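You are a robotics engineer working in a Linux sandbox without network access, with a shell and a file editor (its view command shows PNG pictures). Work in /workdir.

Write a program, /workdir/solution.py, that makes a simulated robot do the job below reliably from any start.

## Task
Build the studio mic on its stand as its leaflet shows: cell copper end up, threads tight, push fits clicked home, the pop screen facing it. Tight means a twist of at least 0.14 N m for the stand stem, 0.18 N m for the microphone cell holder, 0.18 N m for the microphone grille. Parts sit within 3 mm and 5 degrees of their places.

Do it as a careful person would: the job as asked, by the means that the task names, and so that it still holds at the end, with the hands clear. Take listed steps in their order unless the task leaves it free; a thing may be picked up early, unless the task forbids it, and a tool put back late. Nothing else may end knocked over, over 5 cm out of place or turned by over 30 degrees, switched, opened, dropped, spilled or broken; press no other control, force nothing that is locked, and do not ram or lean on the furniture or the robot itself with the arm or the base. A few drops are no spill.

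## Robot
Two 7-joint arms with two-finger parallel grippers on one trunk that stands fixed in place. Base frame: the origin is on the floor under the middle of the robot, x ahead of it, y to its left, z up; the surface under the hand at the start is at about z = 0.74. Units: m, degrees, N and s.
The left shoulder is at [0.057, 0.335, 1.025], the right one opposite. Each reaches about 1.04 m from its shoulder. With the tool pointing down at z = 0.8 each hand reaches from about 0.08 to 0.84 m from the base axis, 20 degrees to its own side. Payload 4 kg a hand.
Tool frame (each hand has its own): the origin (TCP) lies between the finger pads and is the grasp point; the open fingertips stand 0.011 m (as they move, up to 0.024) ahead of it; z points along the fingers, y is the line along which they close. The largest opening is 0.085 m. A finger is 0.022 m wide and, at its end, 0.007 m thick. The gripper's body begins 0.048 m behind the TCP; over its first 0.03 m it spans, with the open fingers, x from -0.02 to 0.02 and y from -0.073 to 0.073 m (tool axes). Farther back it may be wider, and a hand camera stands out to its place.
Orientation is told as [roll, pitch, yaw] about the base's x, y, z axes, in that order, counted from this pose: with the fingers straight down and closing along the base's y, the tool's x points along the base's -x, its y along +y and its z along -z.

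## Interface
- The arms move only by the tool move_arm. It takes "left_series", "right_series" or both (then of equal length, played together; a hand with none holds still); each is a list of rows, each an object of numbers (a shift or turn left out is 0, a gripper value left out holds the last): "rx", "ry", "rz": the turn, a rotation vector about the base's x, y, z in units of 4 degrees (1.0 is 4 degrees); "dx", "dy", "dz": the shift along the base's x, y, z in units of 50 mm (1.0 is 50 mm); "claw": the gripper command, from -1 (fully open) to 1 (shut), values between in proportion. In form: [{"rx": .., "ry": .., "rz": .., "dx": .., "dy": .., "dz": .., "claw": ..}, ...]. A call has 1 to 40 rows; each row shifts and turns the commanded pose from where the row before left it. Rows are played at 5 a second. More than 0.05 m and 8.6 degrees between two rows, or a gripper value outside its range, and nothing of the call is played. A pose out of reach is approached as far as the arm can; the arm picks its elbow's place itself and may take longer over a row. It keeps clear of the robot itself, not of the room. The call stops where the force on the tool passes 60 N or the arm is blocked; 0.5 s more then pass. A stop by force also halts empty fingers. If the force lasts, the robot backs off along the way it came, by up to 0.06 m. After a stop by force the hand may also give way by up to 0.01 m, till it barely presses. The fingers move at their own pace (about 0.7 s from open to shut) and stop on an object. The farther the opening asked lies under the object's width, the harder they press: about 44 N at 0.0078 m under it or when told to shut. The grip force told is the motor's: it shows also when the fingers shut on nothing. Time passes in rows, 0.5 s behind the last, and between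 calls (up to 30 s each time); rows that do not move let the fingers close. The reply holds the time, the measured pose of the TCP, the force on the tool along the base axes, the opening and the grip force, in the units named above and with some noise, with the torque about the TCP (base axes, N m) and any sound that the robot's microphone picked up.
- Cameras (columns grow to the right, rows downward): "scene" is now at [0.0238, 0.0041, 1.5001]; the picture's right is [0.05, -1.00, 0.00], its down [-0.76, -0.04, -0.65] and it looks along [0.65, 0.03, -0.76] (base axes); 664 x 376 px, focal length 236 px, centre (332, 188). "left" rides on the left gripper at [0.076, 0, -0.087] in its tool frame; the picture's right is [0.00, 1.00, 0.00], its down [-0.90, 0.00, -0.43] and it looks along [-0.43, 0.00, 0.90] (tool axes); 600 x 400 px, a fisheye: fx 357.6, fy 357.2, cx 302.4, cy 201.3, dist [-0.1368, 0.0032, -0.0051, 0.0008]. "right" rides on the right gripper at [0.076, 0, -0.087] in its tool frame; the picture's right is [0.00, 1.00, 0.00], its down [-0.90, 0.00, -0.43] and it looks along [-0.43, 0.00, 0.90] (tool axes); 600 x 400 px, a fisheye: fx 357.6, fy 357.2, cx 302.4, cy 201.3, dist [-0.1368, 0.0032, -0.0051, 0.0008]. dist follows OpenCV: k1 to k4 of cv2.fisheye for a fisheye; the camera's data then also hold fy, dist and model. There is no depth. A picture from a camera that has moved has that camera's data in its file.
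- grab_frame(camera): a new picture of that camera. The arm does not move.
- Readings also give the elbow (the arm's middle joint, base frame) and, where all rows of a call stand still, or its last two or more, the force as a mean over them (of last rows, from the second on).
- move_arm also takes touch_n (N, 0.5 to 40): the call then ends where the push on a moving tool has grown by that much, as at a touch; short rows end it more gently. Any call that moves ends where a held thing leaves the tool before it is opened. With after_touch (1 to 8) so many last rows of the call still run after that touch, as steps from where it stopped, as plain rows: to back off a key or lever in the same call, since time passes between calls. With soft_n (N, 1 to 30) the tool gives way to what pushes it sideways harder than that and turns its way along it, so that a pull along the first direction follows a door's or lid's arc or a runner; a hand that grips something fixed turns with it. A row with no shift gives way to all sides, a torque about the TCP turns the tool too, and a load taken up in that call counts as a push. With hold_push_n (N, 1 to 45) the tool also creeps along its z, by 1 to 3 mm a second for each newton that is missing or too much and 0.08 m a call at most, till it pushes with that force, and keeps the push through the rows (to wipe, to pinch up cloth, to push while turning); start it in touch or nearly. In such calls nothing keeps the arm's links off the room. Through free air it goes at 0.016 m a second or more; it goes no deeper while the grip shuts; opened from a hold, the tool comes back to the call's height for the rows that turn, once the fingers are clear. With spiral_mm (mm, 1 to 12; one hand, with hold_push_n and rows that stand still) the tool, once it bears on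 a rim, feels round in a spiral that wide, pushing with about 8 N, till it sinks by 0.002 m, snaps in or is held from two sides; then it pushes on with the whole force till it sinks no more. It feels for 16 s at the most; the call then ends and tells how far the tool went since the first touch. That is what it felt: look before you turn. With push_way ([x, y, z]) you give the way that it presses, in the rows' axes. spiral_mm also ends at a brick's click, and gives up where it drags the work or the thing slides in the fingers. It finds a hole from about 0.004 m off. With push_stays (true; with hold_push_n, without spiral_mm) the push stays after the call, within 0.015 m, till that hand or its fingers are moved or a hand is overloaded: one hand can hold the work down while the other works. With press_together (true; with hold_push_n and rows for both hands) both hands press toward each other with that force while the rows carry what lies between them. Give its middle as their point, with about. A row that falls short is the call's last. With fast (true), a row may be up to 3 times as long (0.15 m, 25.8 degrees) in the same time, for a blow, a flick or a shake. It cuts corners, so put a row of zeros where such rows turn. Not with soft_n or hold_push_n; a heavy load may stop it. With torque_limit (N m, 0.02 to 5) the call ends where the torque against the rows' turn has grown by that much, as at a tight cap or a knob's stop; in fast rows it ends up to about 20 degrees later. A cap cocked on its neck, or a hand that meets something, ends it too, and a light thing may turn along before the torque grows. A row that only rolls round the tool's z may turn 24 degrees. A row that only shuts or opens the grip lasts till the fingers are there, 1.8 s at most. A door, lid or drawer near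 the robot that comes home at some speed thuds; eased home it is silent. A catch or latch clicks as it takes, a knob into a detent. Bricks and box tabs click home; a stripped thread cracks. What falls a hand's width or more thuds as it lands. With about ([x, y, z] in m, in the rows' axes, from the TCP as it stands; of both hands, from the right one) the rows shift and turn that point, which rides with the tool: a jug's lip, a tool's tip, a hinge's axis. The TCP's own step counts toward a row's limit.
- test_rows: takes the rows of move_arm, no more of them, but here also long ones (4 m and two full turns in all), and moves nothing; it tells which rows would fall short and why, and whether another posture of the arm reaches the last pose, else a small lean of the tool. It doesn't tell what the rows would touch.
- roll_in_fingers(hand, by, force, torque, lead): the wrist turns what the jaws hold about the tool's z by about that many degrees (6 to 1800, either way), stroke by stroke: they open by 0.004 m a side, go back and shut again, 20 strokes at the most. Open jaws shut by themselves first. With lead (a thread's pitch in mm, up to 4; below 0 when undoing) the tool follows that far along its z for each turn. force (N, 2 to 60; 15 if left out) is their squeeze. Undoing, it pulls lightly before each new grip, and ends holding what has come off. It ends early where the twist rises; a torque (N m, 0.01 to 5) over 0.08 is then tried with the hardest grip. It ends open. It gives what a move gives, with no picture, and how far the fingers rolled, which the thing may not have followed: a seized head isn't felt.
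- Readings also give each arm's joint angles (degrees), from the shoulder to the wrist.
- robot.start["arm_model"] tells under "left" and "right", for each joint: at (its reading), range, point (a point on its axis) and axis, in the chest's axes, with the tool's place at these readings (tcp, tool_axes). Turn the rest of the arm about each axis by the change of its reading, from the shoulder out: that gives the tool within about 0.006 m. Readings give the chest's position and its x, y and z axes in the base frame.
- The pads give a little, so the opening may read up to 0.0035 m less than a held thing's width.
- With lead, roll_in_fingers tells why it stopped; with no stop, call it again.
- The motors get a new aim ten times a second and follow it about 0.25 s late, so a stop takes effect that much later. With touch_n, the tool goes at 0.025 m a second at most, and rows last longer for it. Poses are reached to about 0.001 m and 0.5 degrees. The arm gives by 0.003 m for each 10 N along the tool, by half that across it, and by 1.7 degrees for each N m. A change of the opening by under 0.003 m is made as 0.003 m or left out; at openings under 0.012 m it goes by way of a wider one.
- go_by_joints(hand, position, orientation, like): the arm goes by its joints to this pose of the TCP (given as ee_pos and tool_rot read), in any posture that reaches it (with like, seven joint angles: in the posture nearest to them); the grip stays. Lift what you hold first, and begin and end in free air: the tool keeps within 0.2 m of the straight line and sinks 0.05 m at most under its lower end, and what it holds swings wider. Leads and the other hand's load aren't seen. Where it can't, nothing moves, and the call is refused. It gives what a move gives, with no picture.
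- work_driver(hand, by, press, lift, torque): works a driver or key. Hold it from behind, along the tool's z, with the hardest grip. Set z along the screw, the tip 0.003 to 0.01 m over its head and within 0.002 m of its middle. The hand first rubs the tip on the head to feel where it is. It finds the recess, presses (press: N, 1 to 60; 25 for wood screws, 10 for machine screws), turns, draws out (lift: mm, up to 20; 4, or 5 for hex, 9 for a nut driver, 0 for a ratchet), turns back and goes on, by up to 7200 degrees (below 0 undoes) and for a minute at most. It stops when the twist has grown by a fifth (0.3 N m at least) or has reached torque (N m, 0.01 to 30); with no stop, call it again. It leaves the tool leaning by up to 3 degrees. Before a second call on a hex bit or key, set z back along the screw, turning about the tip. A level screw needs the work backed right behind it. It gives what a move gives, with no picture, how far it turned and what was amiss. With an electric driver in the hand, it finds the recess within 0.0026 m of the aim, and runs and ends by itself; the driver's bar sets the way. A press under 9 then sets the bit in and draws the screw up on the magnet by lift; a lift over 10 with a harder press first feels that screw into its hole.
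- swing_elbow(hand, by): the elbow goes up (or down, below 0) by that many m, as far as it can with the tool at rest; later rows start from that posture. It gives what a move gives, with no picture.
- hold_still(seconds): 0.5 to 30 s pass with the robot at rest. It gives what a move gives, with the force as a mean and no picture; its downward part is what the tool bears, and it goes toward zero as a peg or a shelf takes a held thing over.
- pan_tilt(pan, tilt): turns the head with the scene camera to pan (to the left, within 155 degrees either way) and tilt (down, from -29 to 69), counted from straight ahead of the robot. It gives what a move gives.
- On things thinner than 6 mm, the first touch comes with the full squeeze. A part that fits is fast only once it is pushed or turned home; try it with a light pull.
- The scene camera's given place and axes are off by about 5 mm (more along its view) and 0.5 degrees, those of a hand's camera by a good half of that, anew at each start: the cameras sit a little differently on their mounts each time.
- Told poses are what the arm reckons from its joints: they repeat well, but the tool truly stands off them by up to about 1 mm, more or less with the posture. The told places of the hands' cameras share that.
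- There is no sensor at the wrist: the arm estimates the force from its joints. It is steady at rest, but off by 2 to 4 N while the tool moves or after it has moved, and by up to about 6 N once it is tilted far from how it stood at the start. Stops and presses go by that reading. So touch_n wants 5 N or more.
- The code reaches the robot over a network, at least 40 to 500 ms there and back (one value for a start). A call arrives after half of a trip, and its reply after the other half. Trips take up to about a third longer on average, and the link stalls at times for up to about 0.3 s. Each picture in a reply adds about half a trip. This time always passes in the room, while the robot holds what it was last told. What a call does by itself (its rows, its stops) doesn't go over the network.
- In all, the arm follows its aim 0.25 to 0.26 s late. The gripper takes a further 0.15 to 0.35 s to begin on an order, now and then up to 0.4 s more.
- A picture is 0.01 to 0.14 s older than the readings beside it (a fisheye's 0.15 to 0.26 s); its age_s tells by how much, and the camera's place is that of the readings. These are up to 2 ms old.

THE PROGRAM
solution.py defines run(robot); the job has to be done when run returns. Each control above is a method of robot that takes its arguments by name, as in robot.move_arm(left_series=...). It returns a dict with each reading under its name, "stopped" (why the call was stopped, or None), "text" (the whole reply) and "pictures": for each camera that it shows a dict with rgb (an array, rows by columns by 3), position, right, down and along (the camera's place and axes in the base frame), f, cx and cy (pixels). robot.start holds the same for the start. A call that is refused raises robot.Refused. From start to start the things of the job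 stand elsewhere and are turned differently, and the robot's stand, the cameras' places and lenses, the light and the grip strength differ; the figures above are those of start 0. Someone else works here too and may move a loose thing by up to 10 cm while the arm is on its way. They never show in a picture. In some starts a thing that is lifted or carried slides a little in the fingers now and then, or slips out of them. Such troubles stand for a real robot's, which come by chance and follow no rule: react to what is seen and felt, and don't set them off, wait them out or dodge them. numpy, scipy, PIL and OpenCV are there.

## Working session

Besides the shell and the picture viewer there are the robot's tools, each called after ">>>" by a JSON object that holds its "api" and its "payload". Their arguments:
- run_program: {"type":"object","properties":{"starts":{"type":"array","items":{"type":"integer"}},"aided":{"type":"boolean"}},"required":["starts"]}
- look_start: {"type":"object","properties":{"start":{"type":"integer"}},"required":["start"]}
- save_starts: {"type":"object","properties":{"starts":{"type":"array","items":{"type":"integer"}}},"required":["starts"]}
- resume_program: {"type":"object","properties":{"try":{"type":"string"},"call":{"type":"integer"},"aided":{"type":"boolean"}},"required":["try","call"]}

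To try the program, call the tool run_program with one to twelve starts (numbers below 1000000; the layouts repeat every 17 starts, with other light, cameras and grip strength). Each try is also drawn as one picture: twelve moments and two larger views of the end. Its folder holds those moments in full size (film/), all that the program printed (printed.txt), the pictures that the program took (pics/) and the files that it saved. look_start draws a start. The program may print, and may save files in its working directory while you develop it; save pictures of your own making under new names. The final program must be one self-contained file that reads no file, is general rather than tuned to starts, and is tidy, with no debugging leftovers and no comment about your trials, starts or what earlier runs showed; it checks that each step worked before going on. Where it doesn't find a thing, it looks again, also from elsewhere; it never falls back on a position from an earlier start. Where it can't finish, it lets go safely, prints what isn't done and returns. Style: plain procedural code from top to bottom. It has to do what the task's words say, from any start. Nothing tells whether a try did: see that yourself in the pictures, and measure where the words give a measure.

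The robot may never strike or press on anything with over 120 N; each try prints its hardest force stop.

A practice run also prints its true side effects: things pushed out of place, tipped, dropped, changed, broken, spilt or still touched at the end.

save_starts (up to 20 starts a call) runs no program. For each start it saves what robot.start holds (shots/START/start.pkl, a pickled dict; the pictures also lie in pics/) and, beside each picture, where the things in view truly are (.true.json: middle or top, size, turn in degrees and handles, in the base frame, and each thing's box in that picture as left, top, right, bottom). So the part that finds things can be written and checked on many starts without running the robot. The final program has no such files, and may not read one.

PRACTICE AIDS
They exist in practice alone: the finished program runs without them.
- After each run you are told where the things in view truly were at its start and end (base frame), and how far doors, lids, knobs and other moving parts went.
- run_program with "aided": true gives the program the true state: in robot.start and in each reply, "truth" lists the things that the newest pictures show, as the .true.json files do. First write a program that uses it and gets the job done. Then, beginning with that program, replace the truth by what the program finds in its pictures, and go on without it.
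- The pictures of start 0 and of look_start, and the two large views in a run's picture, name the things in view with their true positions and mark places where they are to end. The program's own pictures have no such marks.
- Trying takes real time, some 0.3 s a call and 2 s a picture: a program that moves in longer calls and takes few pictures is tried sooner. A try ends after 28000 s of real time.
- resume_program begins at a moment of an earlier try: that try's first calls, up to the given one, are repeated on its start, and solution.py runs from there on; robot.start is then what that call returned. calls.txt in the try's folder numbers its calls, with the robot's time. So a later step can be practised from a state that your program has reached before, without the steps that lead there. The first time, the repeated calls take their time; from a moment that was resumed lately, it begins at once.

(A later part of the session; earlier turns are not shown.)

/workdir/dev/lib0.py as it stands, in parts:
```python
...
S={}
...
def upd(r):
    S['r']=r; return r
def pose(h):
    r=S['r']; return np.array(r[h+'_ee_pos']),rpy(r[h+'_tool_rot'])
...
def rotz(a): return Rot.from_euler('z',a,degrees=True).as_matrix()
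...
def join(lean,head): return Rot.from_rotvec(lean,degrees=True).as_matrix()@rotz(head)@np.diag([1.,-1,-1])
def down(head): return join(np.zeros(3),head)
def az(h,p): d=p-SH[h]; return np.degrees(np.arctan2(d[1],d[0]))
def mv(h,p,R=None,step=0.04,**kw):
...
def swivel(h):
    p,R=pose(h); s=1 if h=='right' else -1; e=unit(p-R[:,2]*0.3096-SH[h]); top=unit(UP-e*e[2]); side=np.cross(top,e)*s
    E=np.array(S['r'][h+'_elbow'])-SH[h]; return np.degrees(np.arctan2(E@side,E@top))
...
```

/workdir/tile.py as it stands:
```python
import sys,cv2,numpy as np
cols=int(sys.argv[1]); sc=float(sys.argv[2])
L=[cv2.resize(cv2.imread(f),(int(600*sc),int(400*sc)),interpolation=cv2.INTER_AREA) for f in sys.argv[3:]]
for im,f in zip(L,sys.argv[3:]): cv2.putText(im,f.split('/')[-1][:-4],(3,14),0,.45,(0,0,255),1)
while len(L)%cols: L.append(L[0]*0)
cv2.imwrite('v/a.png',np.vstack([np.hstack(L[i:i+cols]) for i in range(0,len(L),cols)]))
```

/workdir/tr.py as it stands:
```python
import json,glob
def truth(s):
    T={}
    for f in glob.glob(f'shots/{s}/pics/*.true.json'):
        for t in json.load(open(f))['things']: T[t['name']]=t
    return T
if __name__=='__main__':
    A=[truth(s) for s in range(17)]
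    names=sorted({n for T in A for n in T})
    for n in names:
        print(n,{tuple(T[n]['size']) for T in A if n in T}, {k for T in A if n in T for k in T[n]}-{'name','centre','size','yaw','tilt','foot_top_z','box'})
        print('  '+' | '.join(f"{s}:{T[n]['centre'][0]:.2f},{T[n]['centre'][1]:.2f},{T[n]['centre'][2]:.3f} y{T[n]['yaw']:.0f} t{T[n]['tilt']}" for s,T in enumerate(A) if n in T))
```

```bash
cd /workdir; cat dev/e12.py; echo ------; cat dev/e13.py; echo ------; cat dev/e15.py
```

```text
def screw(h,n,t):
    for i in range(4):
        r=upd(S['robot'].roll_in_fingers(hand=h,by=1800,force=20,torque=t,lead=1.25))
        if 'rose' in r['text']: break
    brief('roll',h); tt(n)
def run(robot):
    begin(robot); h='left'; park('right'); S['flip']=-90
    upright(h,'stem',0.012,[0.34,0.12,0.74],60,0.026)
    z=take(h,'stem',0.004,0.026,0); place(h,'stem',z,0.028,-20); seat(h,'stem',z,.023,8,3); screw(h,'stem',.25); shift(h,[0,0,.08])
    z=take(h,'spacer',0.002,0.03,-20); place(h,'spacer',z,0.066,-20); leave(h,'spacer',0.03); park(h); h='right'
    z=take(h,'damper',0.002,0.038,40); place(h,'damper',z,0.066,30); leave(h,'damper',0.038); shift(h,[0,0,.06])
    upright(h,'holder',0.010,[0.33,-0.14,0.74],-60,0.042)
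    z=take(h,'holder',0.003,0.042,60); place(h,'holder',z,0.066,30); seat(h,'holder',z,.061,8,3); screw(h,'holder',.3)
    leave(h,'holder',0.042); shift(h,[0,0,.06]); park(h); h='left'
    z=take(h,'cell',0.038,0.014,-20); place(h,'cell',z,0.118,-20); leave(h,'cell',0.014); park(h); h='right'
    upright(h,'sleeve',0.045,[0.33,-0.14,0.74],-60,0.042)
    z=take(h,'sleeve',0.040,0.042,60); place(h,'sleeve',z,0.125,30); leave(h,'sleeve',0.042); feel(h,0.142,0.032); click(h,'sleeve'); park(h); h='left'
    z=take(h,'preamplifier',0.012,0.033,-20); place(h,'preamplifier',z,0.150,-30); print(tch(h,.02,10)-z)
    leave(h,'preamplifier',0.033); feel(h,0.168,0.016); click(h,'preamplifier',(15,20,25,30,35,40)); park(h); h='right'
    z=take(h,'capsule',0.008,0.025,30); place(h,'capsule',z,0.175,30); seat(h,'capsule',z,0.167,5,1.5)
    leave(h,'capsule',0.025); feel(h,0.189,0.004); click(h,'capsule'); park(h); h='left'
    z=take(h,'ring',0.0015,0.043,-20); place(h,'ring',z,0.19,-30)
    print('RING',[round(float(tch(h,.04,f)-z),4) for f in (8,12,16,20)]); tt('ring')
------
def run(robot):
    begin(robot); h='left'; leave(h,'ring',0.043); shift(h,[0,0,.03]); park(h); h='right'
    b=np.array(T['base']['centre']); p=np.array([b[0],b[1],0.74+0.172+tip(.025)])
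    mv(h,p+[0,0,.04],down(-60)); grip(h,.04); mv(h,p)
    for hd in (-60,30,-60,30):
        mv(h,pose(h)[0],down(hd)); a=pose(h)[0]; grip(h,0); upd(robot.hold_still(seconds=.5)); print('probe',hd,a,pose(h)[0],S['r']['right_wrist_force']); grip(h,.04)
    ax=pose(h)[0]; shift(h,[0,0,.04])
    c=np.array(T['liner']['centre']); p=np.array([c[0],c[1],0.74+0.016+tip(.03)])
    mv(h,p+[0,0,0.2],down(-60)); grip(h,0.05); mv(h,p); grip(h,0.030); grip(h,.045); exact(h,pose(h)[0],down(30)); grip(h,0.0308); brief('liner',h); z=pose(h)[0][2]; shift(h,[0,0,.21]); snap(h,'held_liner')
    mv(h,[ax[0],ax[1],z+.2],down(30)); exact(h,np.array([ax[0],ax[1],z+.189]),down(30)); snap(h,'above_liner'); tt('liner')
    shift(h,[0,0,-0.022],step=.002); brief('down',h); tt('liner'); leave(h,'liner',0.032); shift(h,[0,0,.03]); tt('liner')
    c=np.array(T['grille']['centre']); mv(h,[c[0],c[1],0.98])
    z=take(h,'grille',0.012,0.042,30); place(h,'grille',z,0.198,30); screw(h,'grille',.25); yaws(); shift(h,[0,0,.05]); park(h); h='left'
    c=np.array(T['screen']['centre']); p=np.array([c[0],c[1],0.935]); hd=T['screen']['yaw']
    mv(h,[c[0]-.03,c[1],1.0],down(hd)); grip(h,.05); mv(h,[c[0],c[1],.985]); mv(h,p); snap(h,'pop0'); grip(h,0); brief('pop',h); shift(h,[0,0,.03],step=.003); snap(h,'pop1'); tt('screen')
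    a=T['base']['yaw']-90; q=b+rotz(a)[:,0]*.049; q[2]=0.935+.006+.013+.005
    mv(h,[.53,.12,.98]); mv(h,[.53,-.11,.98],down(a+90)); mv(h,q+[0,-.02,0]); robot.hold_still(seconds=.5); snap(h,'pop2'); exact(h,q,down(a+90)); robot.hold_still(seconds=.5); snap(h,'pop3')
    print('POP',[round(float(tch(h,.03,f)-.935+.012),4) for f in (5,8)]); tt('screen'); brief('',h)
------
def run(robot):
    begin(robot); h='left'
    off=np.array([-.0005,0,.1833]); pin=np.array([.6315,-.0745,.7735]); R=down(-2)
    shift(h,[0,0,.005]); done=False
    for d in [(0,0)]+[(1.3*np.cos(a),1.3*np.sin(a)) for a in np.arange(6)*np.pi/3]+[(2.6*np.cos(a),2.6*np.sin(a)) for a in np.arange(12)*np.pi/6]:
        g=pin+[d[0]/1000,d[1]/1000,0]
        for i in range(4):
            p,Q=pose(h); e=g-(p+Q@off)
            if np.linalg.norm(e[:2])<.0004 and i: break
            shift(h,e)
        tch(h,.012,5); p,Q=pose(h); f=p+Q@off; print(np.round((f-pin)*1000,1),end=' ')
        if f[2]<.768: done=True; break
    tt('screen')
    if done:
        print('POP',[(round(float(tch(h,.04,f)-.935+.012),4),'snap' in S['r']['text']) for f in (5,10,15,22)]); tt('screen'); snap(h,'pop4')
        shift(h,[0,0,.02],step=.001,touch_n=8); brief('pull',h)
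        turn(h,-10,1,torque_limit=.2); brief('popturn',h); grip(h,.014); shift(h,[0,0,.06]); tt('screen')
    mv(h,[.5,-.072,1.0]); mv(h,[.45,.2,1.0]); h='right'
    p=np.array([.6335,-.026,.942]); mv(h,p+[0,0,.06],down(120)); grip(h,.06); exact(h,p,down(120))
    def show(tag=''):
        r=S['r']; tru(robot.grab_frame(camera='scene')); print(tag,'%.1f'%r[h+'_tool_rot'][2],r[h+'_moment'][2],r[h+'_grip_force'],[int(T[n]['yaw']) for n in ('grille','preamplifier','sleeve','holder','stem','base')],*[l[:40] for l in r['text'].splitlines() if l.startswith('heard')],'S' if r['stopped'] else '')
    show('open')
    for t in (.1,.15,.2): turn(h,-12,1,torque_limit=t); show('air%.2f'%t)
    grip(h,0); show('grip')
    for t,s in ((.15,1),(.25,1),(.35,1),(.45,1),(.25,4),(.35,4),(.45,4)): turn(h,-16,s,torque_limit=t); show('T%.2f/%d'%(t,s))
    grip(h,.05); grip(h,.0408); show('soft'); turn(h,-16,1); show(); turn(h,-24,8); show()
```

```bash
cd /workdir; python tr.py; ls runs/004_start9 | head -80; ls runs/025_start26 | grep -v '^c0' | tr '\n' ' '
```

```text
blue microphone sleeve {(0.042, 0.042, 0.066)} set()
  0:0.70,-0.05,0.773 y-95 t0 | 1:0.44,-0.14,0.761 y70 t90 | 2:0.53,-0.23,0.761 y-164 t90 | 3:0.43,0.02,0.761 y169 t90 | 4:0.49,0.13,0.761 y-28 t90 | 5:0.53,-0.27,0.761 y39 t90 | 6:0.54,0.15,0.761 y-16 t90 | 7:0.53,0.18,0.761 y-57 t90 | 8:0.62,0.14,0.761 y-46 t90 | 9:0.41,0.00,0.761 y-97 t90 | 10:0.77,-0.25,0.761 y-147 t90 | 11:0.58,0.12,0.761 y-114 t90 | 12:0.51,-0.26,0.761 y115 t90 | 13:0.40,-0.18,0.761 y-133 t90 | 14:0.56,-0.18,0.761 y147 t90 | 15:0.74,0.02,0.761 y-106 t90 | 16:0.62,0.14,0.761 y-101 t90
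brass spacer {(0.03, 0.03, 0.008)} set()
  0:0.69,0.06,0.744 y156 t0 | 1:0.51,0.12,0.744 y94 t0 | 2:0.46,-0.05,0.744 y-5 t0 | 3:0.42,0.17,0.744 y70 t0 | 4:0.51,0.23,0.744 y-144 t0 | 5:0.45,0.09,0.744 y121 t0 | 6:0.58,-0.05,0.744 y173 t0 | 7:0.57,0.38,0.744 y-59 t0 | 8:0.66,0.00,0.744 y14 t0 | 9:0.46,0.22,0.744 y22 t0 | 10:0.46,0.14,0.744 y-68 t0 | 11:0.48,0.11,0.744 y118 t0 | 12:0.46,0.08,0.744 y-47 t0 | 13:0.38,0.22,0.744 y0 t0 | 14:0.68,-0.08,0.744 y-43 t0 | 15:0.47,0.09,0.744 y-51 t0 | 16:0.61,0.31,0.744 y-135 t0
brass thumb nut {(0.021, 0.021, 0.015)} set()
  2:0.59,-0.46,0.895 y-90 t0 | 3:0.59,-0.46,0.895 y-90 t0 | 4:0.59,-0.46,0.895 y-90 t0 | 5:0.59,-0.46,0.895 y-90 t0 | 6:0.59,-0.41,0.895 y-90 t0 | 7:0.59,-0.41,0.895 y-90 t0 | 8:0.65,-0.46,0.895 y-90 t0 | 10:0.59,-0.46,0.895 y-90 t0 | 11:0.59,-0.46,0.895 y-90 t0 | 12:0.59,-0.46,0.895 y-90 t0 | 13:0.59,-0.46,0.895 y-90 t0 | 14:0.59,-0.46,0.895 y-90 t0 | 15:0.59,-0.46,0.895 y-90 t0 | 16:0.59,-0.46,0.895 y-90 t0
copper-topped cell {(0.014, 0.014, 0.05)} set()
  0:0.66,0.39,0.765 y29 t0 | 1:0.45,0.07,0.765 y93 t0 | 2:0.43,0.19,0.765 y-107 t0 | 3:0.43,0.09,0.765 y103 t0 | 4:0.44,-0.01,0.765 y-128 t0 | 5:0.49,0.05,0.765 y-71 t0 | 6:0.60,0.35,0.765 y125 t0 | 7:0.45,0.11,0.765 y83 t0 | 8:0.54,0.13,0.765 y-96 t0 | 9:0.49,0.27,0.765 y49 t0 | 10:0.53,0.26,0.765 y159 t0 | 11:0.76,0.18,0.765 y-91 t0 | 12:0.56,0.13,0.765 y-160 t0 | 13:0.55,-0.08,0.765 y127 t0 | 14:0.75,-0.03,0.765 y56 t0 | 15:0.61,-0.12,0.747 y-71 t90 | 16:0.74,-0.06,0.765 y42 t0
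microphone capsule {(0.025, 0.025, 0.022)} set()
  0:0.46,-0.08,0.751 y-41 t0 | 1:0.58,0.01,0.751 y110 t0 | 2:0.68,-0.12,0.751 y-68 t0 | 3:0.54,-0.14,0.751 y172 t0 | 4:0.49,-0.09,0.751 y103 t0 | 5:0.71,-0.09,0.751 y-78 t0 | 6:0.43,-0.15,0.751 y122 t0 | 7:0.39,-0.03,0.751 y-143 t0 | 8:0.62,-0.11,0.751 y40 t0 | 9:0.66,-0.26,0.751 y-111 t0 | 10:0.53,-0.09,0.751 y149 t0 | 11:0.71,-0.21,0.751 y-51 t0 | 12:0.49,0.02,0.751 y-77 t0 | 13:0.72,-0.03,0.751 y156 t0 | 14:0.52,0.07,0.751 y-3 t0 | 15:0.72,-0.15,0.751 y2 t0 | 16:0.56,-0.12,0.751 y24 t0
microphone cell holder {(0.042, 0.042, 0.06)} set()
  0:0.86,0.36,0.761 y172 t90 | 1:0.70,-0.17,0.761 y-176 t90 | 2:0.52,0.01,0.761 y-90 t90 | 3:0.53,0.12,0.761 y-170 t90 | 4:0.41,0.07,0.761 y-103 t90 | 5:0.60,0.31,0.761 y-170 t90 | 6:0.61,0.23,0.761 y-87 t90 | 7:0.58,0.29,0.761 y22 t90 | 8:0.43,0.19,0.761 y40 t90 | 9:0.51,0.03,0.761 y121 t90 | 10:0.42,-0.07,0.761 y-163 t90 | 11:0.51,-0.02,0.761 y7 t90 | 12:0.63,0.19,0.761 y74 t90 | 13:0.46,-0.04,0.761 y-40 t90 | 14:0.34,0.09,0.761 y1 t90 | 15:0.42,-0.01,0.761 y-109 t90 | 16:0.42,0.22,0.761 y175 t90
microphone grille {(0.042, 0.042, 0.047)} set()
  0:0.61,-0.15,0.763 y-72 t0 | 1:0.38,0.01,0.763 y-143 t0 | 2:0.65,-0.23,0.763 y65 t0 | 3:0.57,-0.23,0.763 y-32 t0 | 4:0.62,-0.12,0.763 y21 t0 | 5:0.41,-0.12,0.763 y-1 t0 | 6:0.59,-0.20,0.763 y-6 t0 | 7:0.61,-0.19,0.763 y41 t0 | 8:0.70,-0.24,0.763 y-144 t0 | 9:0.68,-0.13,0.763 y-80 t0 | 10:0.46,-0.16,0.763 y-56 t0 | 11:0.56,-0.29,0.763 y11 t0 | 12:0.43,-0.11,0.763 y-178 t0 | 13:0.62,-0.12,0.763 y-118 t0 | 14:0.72,-0.26,0.763 y84 t0 | 15:0.46,-0.24,0.763 y-66 t0 | 16:0.72,0.01,0.763 y-16 t0
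microphone preamplifier {(0.042, 0.042, 0.038)} set()
  0:0.67,0.17,0.759 y-3 t0 | 1:0.67,0.25,0.759 y159 t0 | 2:0.61,0.27,0.759 y96 t0 | 3:0.52,0.27,0.759 y-170 t0 | 4:0.50,0.03,0.759 y126 t0 | 5:0.51,0.27,0.759 y-10 t0 | 6:0.54,0.33,0.759 y10 t0 | 7:0.46,-0.02,0.759 y-136 t0 | 8:0.57,0.23,0.759 y30 t0 | 9:0.59,0.19,0.759 y-7 t0 | 10:0.62,0.17,0.759 y-42 t0 | 11:0.47,0.19,0.759 y-161 t0 | 12:0.42,0.01,0.759 y-142 t0 | 13:0.54,0.21,0.759 y153 t0 | 14:0.47,0.10,0.759 y-88 t0 | 15:0.61,0.18,0.759 y77 t0 | 16:0.48,0.07,0.759 y-71 t0
microphone stand base {(0.124, 0.124, 0.031)} set()
  0:0.56,0.10,0.755 y-88 t0 | 1:0.70,0.02,0.755 y-175 t0 | 2:0.62,0.02,0.755 y-90 t0 | 3:0.67,0.02,0.755 y-75 t0 | 4:0.64,0.02,0.755 y-90 t0 | 5:0.65,0.01,0.755 y-83 t0 | 6:0.65,0.08,0.755 y-88 t0 | 7:0.67,0.07,0.755 y-102 t0 | 8:0.43,-0.21,0.755 y107 t0 | 9:0.63,-0.03,0.755 y-1 t0 | 10:0.61,0.03,0.755 y-95 t0 | 11:0.63,-0.01,0.755 y-83 t0 | 12:0.65,-0.04,0.755 y-31 t0 | 13:0.62,0.02,0.755 y-94 t0 | 14:0.64,0.02,0.755 y-90 t0 | 15:0.59,0.06,0.755 y-13 t0 | 16:0.60,-0.01,0.755 y81 t0
orange rubber damper {(0.038, 0.038, 0.008)} set()
  0:0.75,0.08,0.744 y-108 t0 | 1:0.50,-0.04,0.744 y42 t0 | 2:0.51,0.14,0.744 y-3 t0 | 3:0.54,-0.04,0.744 y-160 t0 | 4:0.54,-0.15,0.744 y-88 t0 | 5:0.49,0.02,0.744 y-100 t0 | 6:0.44,-0.03,0.744 y148 t0 | 7:0.53,0.09,0.744 y-12 t0 | 8:0.54,-0.05,0.744 y75 t0 | 9:0.50,-0.28,0.744 y-159 t0 | 10:0.67,-0.12,0.744 y-103 t0 | 11:0.40,0.01,0.744 y67 t0 | 12:0.74,-0.25,0.744 y-147 t0 | 13:0.59,-0.24,0.744 y159 t0 | 14:0.53,-0.09,0.744 y-84 t0 | 15:0.53,-0.17,0.744 y-98 t0 | 16:0.49,0.00,0.744 y-5 t0
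orange tray {(0.085, 0.125, 0.028)} set()
  4:0.68,-0.35,0.754 y-90 t0 | 6:0.68,-0.30,0.754 y-90 t0 | 7:0.68,-0.30,0.754 y-90 t0 | 15:0.68,-0.35,0.754 y-90 t0
peg board {(0.12, 0.05, 0.028)} set()
  1:0.60,0.19,0.754 y-86 t0 | 5:0.69,0.18,0.754 y-95 t0 | 6:0.71,0.23,0.754 y-84 t0 | 7:0.70,0.23,0.754 y-91 t0 | 8:0.73,0.20,0.754 y-80 t0 | 12:0.71,0.17,0.754 y-87 t0 | 13:0.65,0.18,0.754 y-100 t0 | 16:0.72,0.14,0.754 y-101 t0
pop screen {(0.076, 0.018, 0.206)} set()
  0:0.78,0.31,0.855 y-94 t0 | 1:0.59,0.21,0.855 y-86 t0 | 2:0.70,0.25,0.855 y-84 t0 | 3:0.64,0.26,0.855 y-89 t0 | 4:0.65,0.20,0.855 y-98 t0 | 5:0.69,0.21,0.855 y-95 t0 | 6:0.70,0.25,0.855 y-84 t0 | 7:0.70,0.26,0.855 y-91 t0 | 8:0.73,0.22,0.855 y-80 t0 | 9:0.71,0.23,0.855 y-94 t0 | 10:0.73,0.16,0.855 y-95 t0 | 11:0.71,0.20,0.855 y-90 t0 | 12:0.71,0.19,0.855 y-87 t0 | 13:0.66,0.20,0.855 y-100 t0 | 14:0.63,0.21,0.855 y-120 t0 | 15:0.71,0.25,0.855 y-97 t0 | 16:0.72,0.16,0.855 y-101 t0
red trim ring {(0.043, 0.043, 0.008)} set()
  0:0.66,0.25,0.744 y38 t0 | 1:0.57,0.34,0.744 y-94 t0 | 2:0.62,0.15,0.744 y6 t0 | 3:0.38,0.10,0.744 y0 t0 | 4:0.68,0.29,0.744 y-179 t0 | 5:0.47,0.16,0.744 y-97 t0 | 6:0.69,0.39,0.744 y-140 t0 | 7:0.62,0.21,0.744 y26 t0 | 8:0.47,0.05,0.744 y-137 t0 | 9:0.40,0.21,0.744 y169 t0 | 10:0.45,0.32,0.744 y145 t0 | 11:0.51,-0.12,0.744 y118 t0 | 12:0.46,0.15,0.744 y141 t0 | 13:0.76,0.31,0.744 y31 t0 | 14:0.73,0.21,0.744 y-174 t0 | 15:0.66,-0.10,0.744 y-128 t0 | 16:0.43,-0.03,0.744 y-101 t0
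stand stem {(0.026, 0.026, 0.048)} set()
  0:0.52,-0.02,0.753 y119 t90 | 1:0.71,-0.10,0.753 y138 t90 | 2:0.41,-0.23,0.753 y-98 t90 | 3:0.64,-0.13,0.753 y-149 t90 | 4:0.73,-0.09,0.753 y-154 t90 | 5:0.53,-0.14,0.753 y-132 t90 | 6:0.71,-0.13,0.753 y128 t90 | 7:0.68,-0.10,0.753 y29 t90 | 8:0.75,-0.09,0.753 y104 t90 | 9:0.49,0.15,0.753 y92 t90 | 10:0.49,-0.28,0.753 y-93 t90 | 11:0.66,-0.15,0.753 y114 t90 | 12:0.63,-0.18,0.753 y175 t90 | 13:0.55,-0.14,0.753 y-170 t90 | 14:0.68,-0.16,0.753 y170 t90 | 15:0.62,-0.22,0.753 y83 t90 | 16:0.73,-0.13,0.753 y-12 t90
valve {(0.03, 0.03, 0.096)} set()
  4:0.59,-0.51,0.828 y-90 t0 | 14:0.59,-0.51,0.828 y-90 t0 | 15:0.59,-0.51,0.828 y-90 t0
valve guard {(0.22, 0.052, 0.014)} set()
  14:0.59,-0.56,0.881 y-90 t0
yellow foam liner {(0.032, 0.032, 0.029)} set()
  0:0.58,0.23,0.754 y160 t0 | 1:0.47,0.20,0.754 y-74 t0 | 2:0.62,-0.13,0.754 y5 t0 | 3:0.66,-0.22,0.754 y71 t0 | 4:0.37,-0.12,0.754 y-102 t0 | 5:0.49,-0.05,0.754 y-35 t0 | 6:0.70,-0.05,0.754 y-34 t0 | 7:0.44,0.17,0.754 y10 t0 | 8:0.72,-0.00,0.754 y36 t0 | 9:0.46,-0.10,0.754 y-75 t0 | 10:0.64,-0.21,0.754 y-72 t0 | 11:0.74,0.08,0.754 y83 t0 | 12:0.55,-0.18,0.754 y-169 t0 | 13:0.70,-0.14,0.754 y-69 t0 | 14:0.57,-0.29,0.754 y7 t0 | 15:0.45,0.21,0.754 y48 t0 | 16:0.56,0.23,0.754 y-107 t0
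base_0.pkl
base_0.png
base_1.pkl
base_1.png
base_2.pkl
base_2.png
base_3.pkl
base_3.png
calls.txt
capsule_0.pkl
capsule_0.png
capsule_1.pkl
capsule_1.png
capsule_2.pkl
capsule_2.png
capsule_3.pkl
capsule_3.png
cell_0.pkl
cell_0.png
cell_1.pkl
cell_1.png
cell_2.pkl
cell_2.png
cell_3.pkl
cell_3.png
film
film.png
grille_0.pkl
grille_0.png
grille_1.pkl
grille_1.png
grille_2.pkl
grille_2.png
grille_3.pkl
grille_3.png
holder_0.pkl
holder_0.png
holder_1.pkl
holder_1.png
holder_2.pkl
holder_2.png
holder_3.pkl
holder_3.png
liner_0.pkl
liner_0.png
liner_1.pkl
liner_1.png
liner_2.pkl
liner_2.png
liner_3.pkl
liner_3.png
pics
preamplifier_0.pkl
preamplifier_0.png
preamplifier_1.pkl
preamplifier_1.png
preamplifier_2.pkl
preamplifier_2.png
preamplifier_3.pkl
preamplifier_3.png
printed.txt
sleeve_0.pkl
sleeve_0.png
sleeve_1.pkl
sleeve_1.png
sleeve_2.pkl
sleeve_2.png
sleeve_3.pkl
sleeve_3.png
solution.py
stem_0.pkl
stem_0.png
stem_1.pkl
stem_1.png
stem_2.pkl
stem_2.png
stem_3.pkl
stem_3.png
above_capsule.pkl above_capsule.png above_cell.pkl above_cell.png above_damper.pkl above_damper.png above_holder.pkl above_holder.png above_preamplifier.pkl above_preamplifier.png above_ring.pkl above_ring.png above_sleeve.pkl above_sleeve.png above_spacer.pkl above_spacer.png above_stem.pkl above_stem.png after_capsule.pkl after_capsule.png after_cell.pkl after_cell.png after_damper.pkl after_damper.png after_holder.pkl after_holder.png after_preamplifier.pkl after_preamplifier.png after_sleeve.pkl after_sleeve.png after_spacer.pkl after_spacer.png all.pkl calls.txt film film.png held_capsule.pkl held_capsule.png held_cell.pkl held_cell.png held_damper.pkl held_damper.png held_holder.pkl held_holder.png held_preamplifier.pkl held_preamplifier.png held_ring.pkl held_ring.png held_sleeve.pkl held_sleeve.png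 held_spacer.pkl held_spacer.png held_stem.pkl held_stem.png inhand_holder.pkl inhand_holder.png inhand_sleeve.pkl inhand_sleeve.png inhand_stem.pkl inhand_stem.png log.txt pics printed.txt solution.py 
```

```bash
cd /workdir; ls shots/3 shots/3/pics; python tile.py 3 1 shots/3/pics/*scene.png shots/3/pics/*left.png shots/3/pics/*right.png shots/0/pics/*scene.png shots/0/pics/*left.png shots/0/pics/*right.png shots/8/pics/*scene.png shots/8/pics/*left.png shots/8/pics/*right.png
```

```text
shots/3:
pics
start.pkl

shots/3/pics:
000_left.json
000_left.png
000_left.true.json
000_right.json
000_right.png
000_right.true.json
000_scene.json
000_scene.png
000_scene.true.json
```

View /workdir/v/a.png

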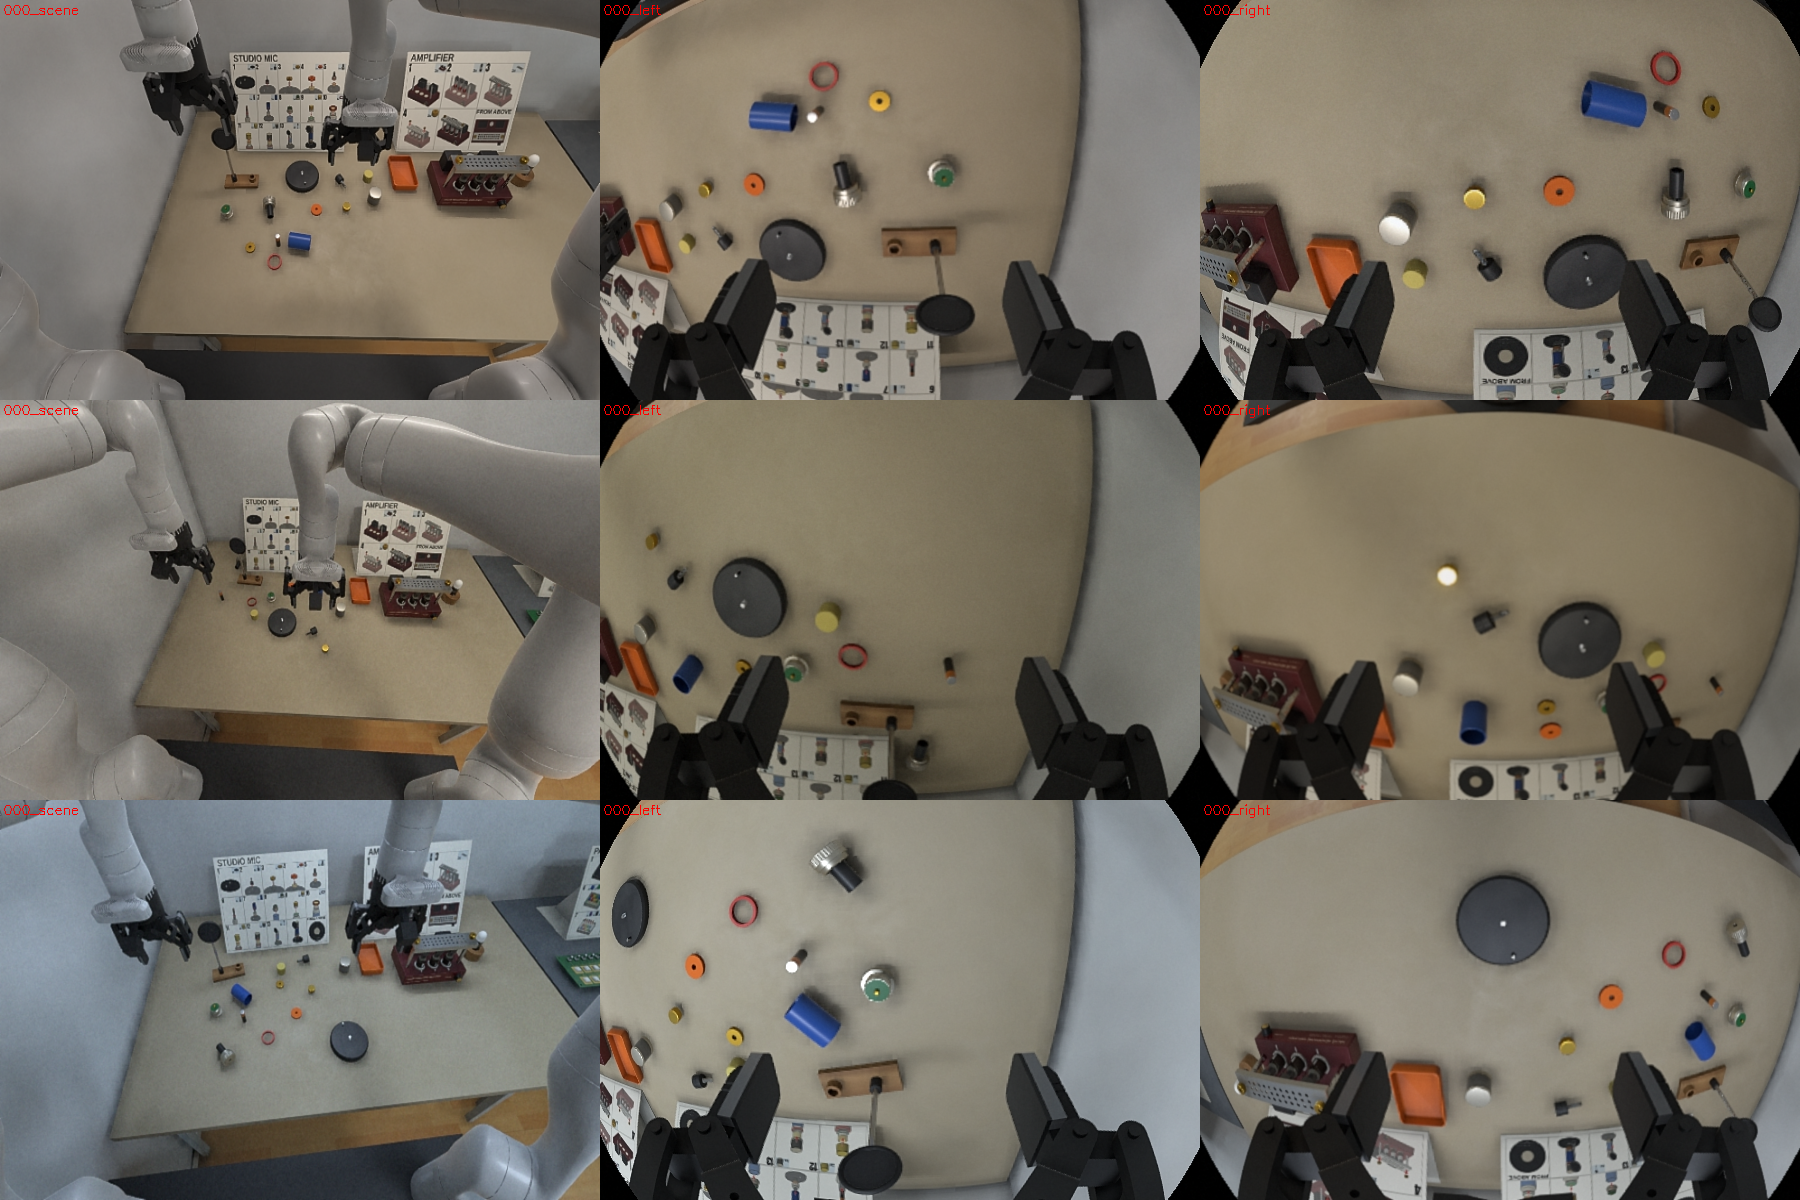

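```bash
cd /workdir; d=runs/025_start26; python tile.py 4 0.8 $d/held_stem.png $d/above_stem.png $d/above_spacer.png $d/above_holder.png $d/above_cell.png $d/above_sleeve.png $d/above_preamplifier.png $d/above_capsule.png $d/held_ring.png $d/above_ring.png $d/after_capsule.png $d/inhand_holder.png runs/026_start26/above_liner.png runs/026_start26/pop0.png runs/026_start26/pop1.png runs/026_start26/pop3.png
```

```text
(no output)
```

View /workdir/v/a.png

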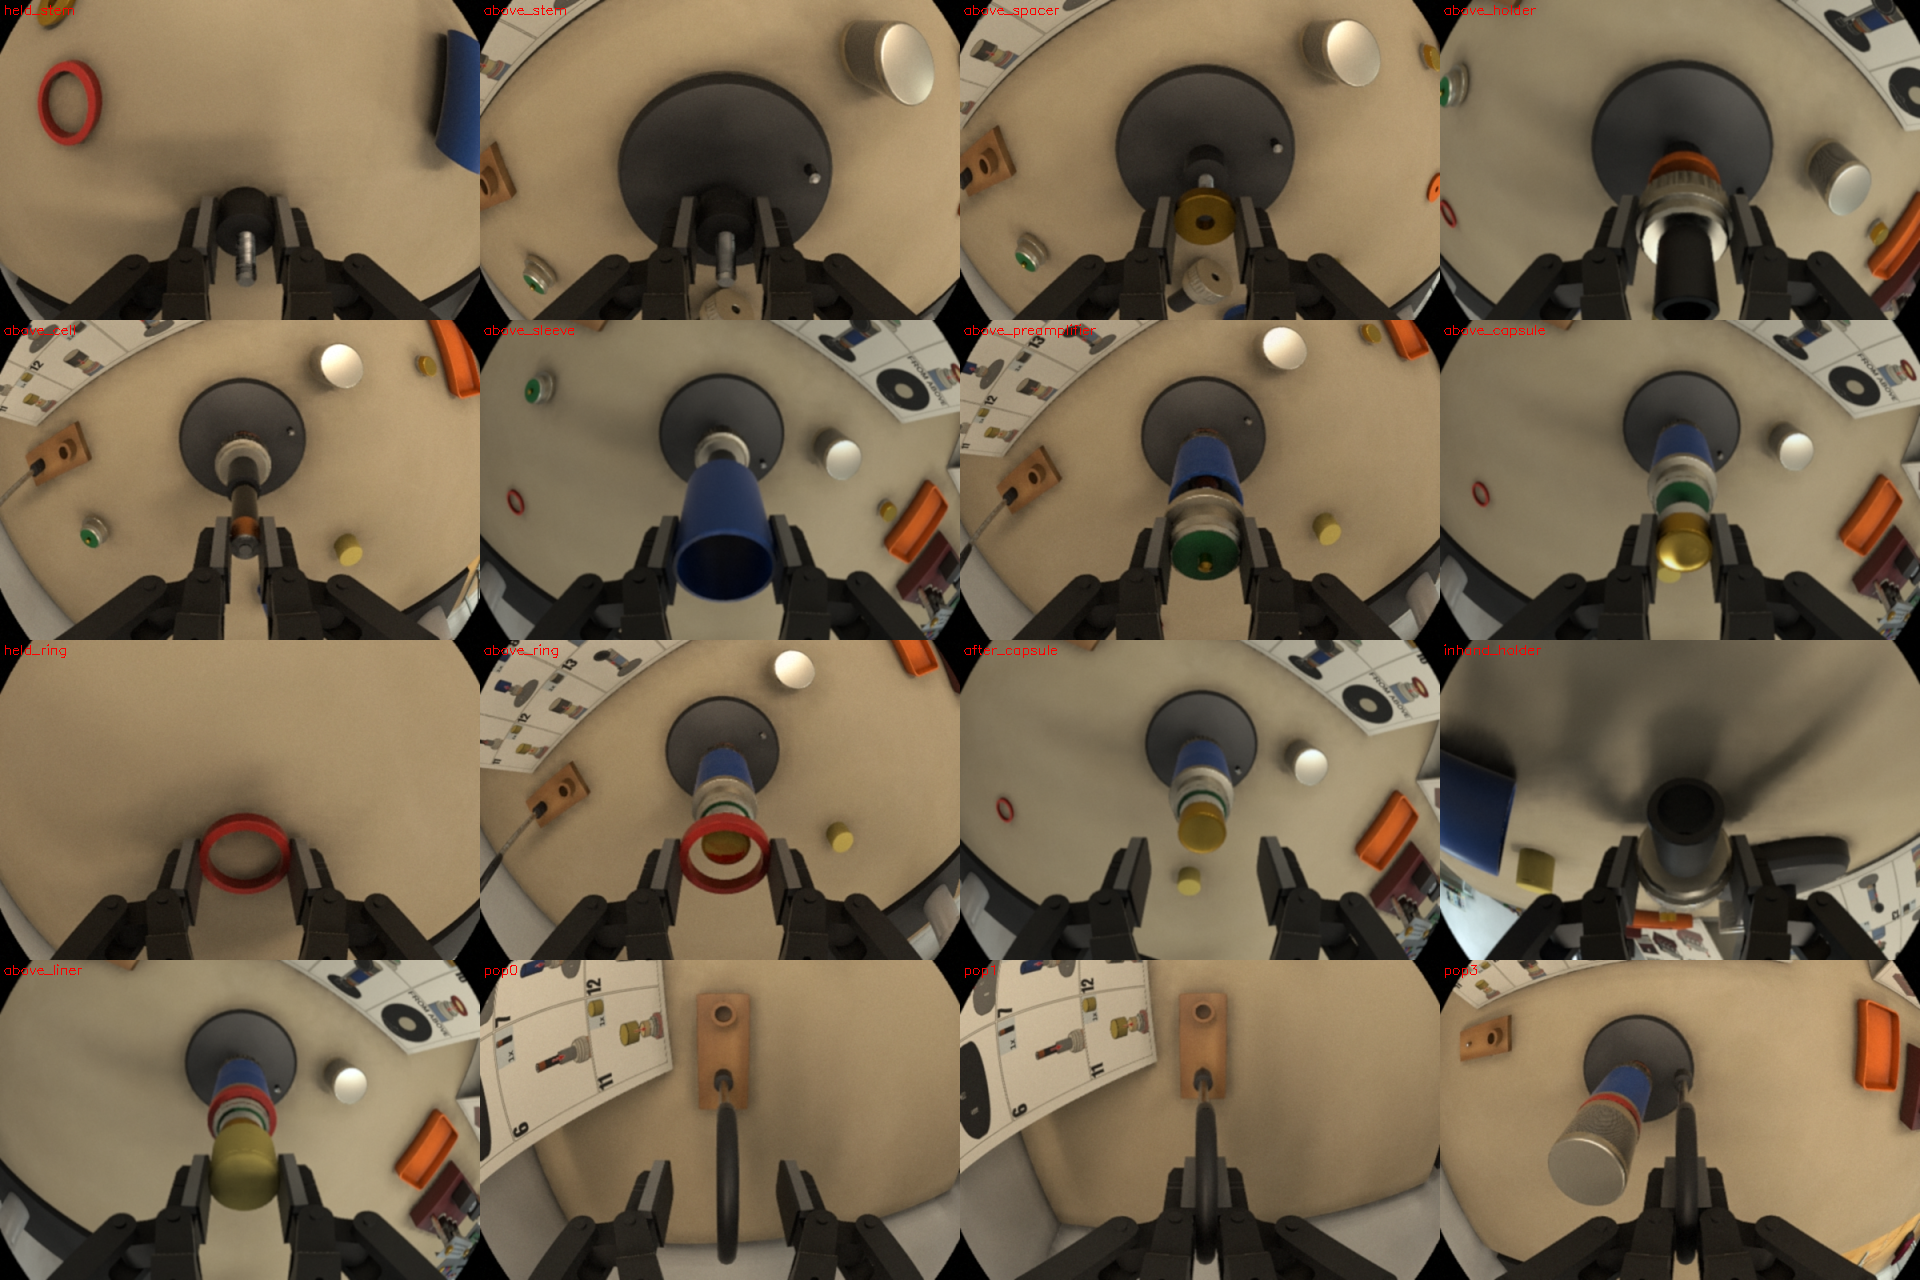

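```bash
mkdir -p /workdir/src; cd /workdir; cat > dev/s1.py <<'EOF'
def run(robot):
    S['robot']=robot; upd(robot.hold_still(seconds=0.5))
    pickle.dump(robot.start,open('start.pkl','wb'))
    out=[]
    for h,s in (('right',-1),('left',1)):
        p,R=pose(h); a=swivel(h)
        mv(h,[0.40,s*0.29,1.09],rotz(az(h,np.array([0.40,s*0.29,1.09]))-az(h,p))@R); b=swivel(h)
        upd(robot.swing_elbow(hand=h,by=0.1)); c=swivel(h)
        mv(h,[0.31,s*0.31,1.08],down(-s*40)); out.append('%s sw %.0f %.0f %.0f %.0f'%(h,a,b,c,swivel(h)))
    robot.grab_frame(camera='scene')
    for h,s in (('right',-1),('left',1)):
        o=[]
        for x,y,hd in ((.44,.08,-90),(.65,.13,-80),(.70,.30,-10),(.60,.14,60),(.44,.26,100)):
            mv(h,[x,s*y,1.03],down(s*hd)); upd(robot.hold_still(seconds=.5)); robot.grab_frame(camera=h)
            o.append('%.0f/%.0f'%(swivel(h),1000*np.linalg.norm(pose(h)[0]-[x,s*y,1.03])))
        mv(h,[0.31,s*0.31,1.08],down(-s*40)); out.append(' '.join(o)+' ey %.2f'%S['r'][h+'_elbow'][1])
    print(' | '.join(out))
EOF
cat dev/lib0.py dev/s1.py dev/log.py > solution.py
```

```text
(no output)
```

>>> {"api": "run_program", "payload": {"starts": [17,18], "aided": true}}

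```text
start 17: the program ran to its end; ended at 61 s after 40 calls; force stops 0; side effects: none; picture: runs/032_start17/film.png
truly, at the start (base frame, m): microphone stand base middle [0.562, 0.104, 0.755], turned -89.0 degrees; brass spacer middle [0.689, 0.064, 0.744], turned 156.0 degrees; orange rubber damper middle [0.748, 0.076, 0.744], turned -108.0 degrees; copper-topped cell middle [0.664, 0.394, 0.765], turned 29.0 degrees; red trim ring middle [0.655, 0.254, 0.744], turned 38.0 degrees; yellow foam liner middle [0.584, 0.227, 0.754], turned 160.0 degrees; stand stem middle [0.519, -0.022, 0.753], turned 119.0 degrees; microphone cell holder middle [0.861, 0.359, 0.761], turned 172.0 degrees; blue microphone sleeve middle [0.696, -0.053, 0.773], turned -95.0 degrees; microphone preamplifier middle [0.674, 0.165, 0.759], turned -3.0 degrees; microphone capsule middle [0.455, -0.078, 0.751], turned -41.0 degrees; microphone grille middle [0.614, -0.149, 0.763], turned -72.0 degrees; pop screen middle [0.776, 0.31, 0.855], turned -94.0 degrees
truly, at the end (base frame, m): microphone stand base middle [0.562, 0.104, 0.755], turned -89.0 degrees; brass spacer middle [0.689, 0.064, 0.744], turned 156.0 degrees; orange rubber damper middle [0.748, 0.076, 0.744], turned -108.0 degrees; copper-topped cell middle [0.664, 0.394, 0.765], turned 29.0 degrees; red trim ring middle [0.655, 0.254, 0.744], turned 38.0 degrees; yellow foam liner middle [0.584, 0.227, 0.754], turned 160.0 degrees; stand stem middle [0.519, -0.022, 0.753], turned 119.0 degrees; microphone cell holder middle [0.861, 0.359, 0.761], turned 172.0 degrees; blue microphone sleeve middle [0.696, -0.053, 0.773], turned -95.0 degrees; microphone preamplifier middle [0.674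, 0.165, 0.759], turned -3.0 degrees; microphone capsule middle [0.455, -0.078, 0.751], turned -41.0 degrees; microphone grille middle [0.614, -0.149, 0.763], turned -72.0 degrees; pop screen middle [0.776, 0.31, 0.855], turned -94.0 degrees; brass thumb nut middle [0.645, -0.363, 0.895], turned -90.0 degrees; valve guard middle [0.645, -0.46, 0.881], turned -90.0 degrees; valve middle [0.645, -0.41, 0.828], turned -90.0 degrees
right sw -4 -1 -1 -2 | left sw 15 1 1 -9 | -5/2 -7/1 1/0 13/2 8/0 ey -0.38 | 6/1 12/1 23/1 31/0 21/0 ey 0.45

start 18: the program ran to its end; ended at 59 s after 40 calls; force stops 0; side effects: none; picture: runs/032_start18/film.png
truly, at the start (base frame, m): microphone stand base middle [0.696, 0.018, 0.755], turned -175.0 degrees; brass spacer middle [0.508, 0.121, 0.744], turned 94.0 degrees; orange rubber damper middle [0.499, -0.036, 0.744], turned 42.0 degrees; copper-topped cell middle [0.445, 0.071, 0.765], turned 93.0 degrees; red trim ring middle [0.575, 0.335, 0.744], turned -94.0 degrees; yellow foam liner middle [0.472, 0.203, 0.754], turned -74.0 degrees; stand stem middle [0.71, -0.096, 0.753], turned 138.0 degrees; microphone cell holder middle [0.699, -0.174, 0.761], turned -176.0 degrees; blue microphone sleeve middle [0.44, -0.144, 0.761], turned 70.0 degrees; microphone preamplifier middle [0.674, 0.251, 0.759], turned 159.0 degrees; microphone capsule middle [0.584, 0.012, 0.751], turned 110.0 degrees; microphone grille middle [0.38, 0.013, 0.763], turned -143.0 degrees; pop screen middle [0.594, 0.216, 0.855], turned -86.0 degrees; peg board middle [0.596, 0.191, 0.754], turned -86.0 degrees
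truly, at the end (base frame, m): microphone stand base middle [0.696, 0.018, 0.755], turned -175.0 degrees; brass spacer middle [0.508, 0.121, 0.744], turned 94.0 degrees; orange rubber damper middle [0.499, -0.036, 0.744], turned 42.0 degrees; copper-topped cell middle [0.445, 0.071, 0.765], turned 93.0 degrees; red trim ring middle [0.575, 0.335, 0.744], turned -94.0 degrees; yellow foam liner middle [0.472, 0.203, 0.754], turned -74.0 degrees; stand stem middle [0.71, -0.096, 0.753], turned 138.0 degrees; microphone cell holder middle [0.699, -0.174, 0.761], turned -176.0 degrees; blue microphone sleeve middle [0.44, -0.144, 0.761], turned 70.0 degrees; microphone preamplifier middle [0.674, 0.251, 0.759], turned 159.0 degrees; microphone capsule middle [0.584, 0.012, 0.751], turned 110.0 degrees; microphone grille middle [0.38, 0.013, 0.763], turned -143.0 degrees; pop screen middle [0.594, 0.216, 0.855], turned -86.0 degrees; brass thumb nut middle [0.595, -0.463, 0.895], turned -90.0 degrees; valve guard middle [0.595, -0.56, 0.881], turned -90.0 degrees; valve middle [0.595, -0.51, 0.828], turned -90.0 degrees
right sw -3 -0 -0 -3 | left sw -6 -3 -3 3 | -4/2 -5/1 4/0 15/1 9/1 ey -0.38 | -16/1 -24/1 -15/2 -4/1 0/1 ey 0.35
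```

```bash
cd /workdir; cut -c1-260 runs/032_start17/log.txt | grep -v hold_still | head -40; python tile.py 4 0.8 runs/032_start17/c0*.png
```

```text
2 3.8 move_arm right=7 p[0.3999,-0.289,1.0901] r[0.2,0.0,-35.0] q[13,4,7,94,-1,82,139] ey-0.33 F[-0.2,0.1,-1.0] Mz-0.08 w0.0853 | 
3 4.8 swing_elbow hand=right by=0.1 p[0.3999,-0.289,1.0899] r[0.2,0.0,-35.1] q[13,4,7,94,-1,82,139] ey-0.33 F[-0.2,0.1,-1.0] Mz-0.07 w0.0853 | right hand out of reach, approached as far as the arm can: row 1
4 8.0 move_arm right=13 p[0.3098,-0.3098,1.0805] r[-0.2,0.1,-140.2] q[9,-8,4,108,0,81,35] ey-0.34 F[0.8,1.5,-0.2] Mz0.16 w0.0853 | 
5 9.7 move_arm left=5 p[0.3997,0.29,1.0901] r[0.1,-0.2,-22.9] q[29,4,24,95,-2,82,-162] ey0.32 F[0.7,-0.6,-2.7] Mz0.06 w0.0853 | 
6 10.6 swing_elbow hand=left by=0.1 p[0.3997,0.2901,1.0901] r[0.0,-0.2,-22.8] q[29,4,24,95,-2,82,-162] ey0.32 F[0.6,-0.8,-2.5] Mz0.06 w0.0853 | left hand out of reach, approached as far as the arm can: row 1
7 16.0 move_arm left=24 p[0.311,0.3094,1.0808] r[0.0,0.3,139.7] q[38,-10,28,108,5,81,29] ey0.38 F[-0.8,1.1,-1.9] Mz0.11 w0.0853 | 
8  grab_frame camera=scene
9 18.9 move_arm right=7 p[0.4402,-0.0813,1.0309] r[0.1,0.2,-90.1] q[27,21,-9,83,3,76,54] ey-0.27 F[-0.1,1.9,0.0] Mz0.11 w0.0853 | 
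11  grab_frame camera=right
12 22.8 move_arm right=6 p[0.6497,-0.129,1.03] r[-0.1,0.1,-99.9] q[17,48,-4,37,3,96,60] ey-0.24 F[-1.1,0.9,-0.7] Mz-0.04 w0.0853 | 
14  grab_frame camera=right
15 26.5 move_arm right=9 p[0.7,-0.2994,1.0299] r[0.0,-0.3,-169.8] q[4,52,7,27,-5,101,9] ey-0.31 F[-0.4,1.2,-0.3] Mz0.02 w0.0853 | 
17  grab_frame camera=right
18 30.9 move_arm right=9 p[0.601,-0.1399,1.0285] r[0.3,0.0,119.8] q[29,39,22,55,-13,88,-71] ey-0.21 F[0.2,0.6,0.3] Mz0.16 w0.0853 | 
20  grab_frame camera=right
21 34.0 move_arm right=6 p[0.4392,-0.26,1.0302] r[-0.1,-0.2,80.2] q[36,12,33,97,-7,72,-102] ey-0.28 F[-1.0,0.3,-0.3] Mz0.07 w0.0853 | 
23  grab_frame camera=right
24 39.4 move_arm right=17 p[0.3108,-0.309,1.0797] r[0.1,0.3,-140.3] q[38,-10,27,108,5,80,28] ey-0.38 F[1.8,1.9,0.3] Mz-0.06 w0.0853 | 
25 41.5 move_arm left=7 p[0.4397,0.0788,1.0297] r[0.2,-0.2,90.1] q[46,21,18,84,-7,76,63] ey0.22 F[-1.3,1.2,-0.9] Mz0.08 w0.0853 | 
27  grab_frame camera=left
28 44.6 move_arm left=6 p[0.651,0.1297,1.0302] r[0.3,0.0,99.6] q[24,48,18,36,-14,97,67] ey0.21 F[-1.2,1.0,-2.1] Mz0.16 w0.0853 | 
30  grab_frame camera=left
31 48.3 move_arm left=9 p[0.7002,0.3006,1.0297] r[-0.1,-0.2,170.3] q[9,53,30,28,-24,102,14] ey0.28 F[-0.1,1.3,-2.7] Mz0.16 w0.0853 | 
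33  grab_frame camera=left
34 52.0 move_arm left=9 p[0.5998,0.1399,1.0303] r[0.1,0.3,-119.6] q[39,42,46,57,-28,91,-63] ey0.16 F[-0.3,0.6,-0.2] Mz0.13 w0.0853 | 
36  grab_frame camera=left
37 55.4 move_arm left=6 p[0.4394,0.2602,1.0298] r[-0.1,-0.3,-80.1] q[58,18,64,98,-17,75,-90] ey0.22 F[0.9,0.8,-2.7] Mz0.05 w0.0853 | 
39  grab_frame camera=left
40 60.7 move_arm left=17 p[0.3111,0.3091,1.0812] r[0.1,0.4,139.7] q[71,-17,50,109,13,82,16] ey0.45 F[-0.9,2.7,-2.7] Mz0.11 w0.0853 | 
```

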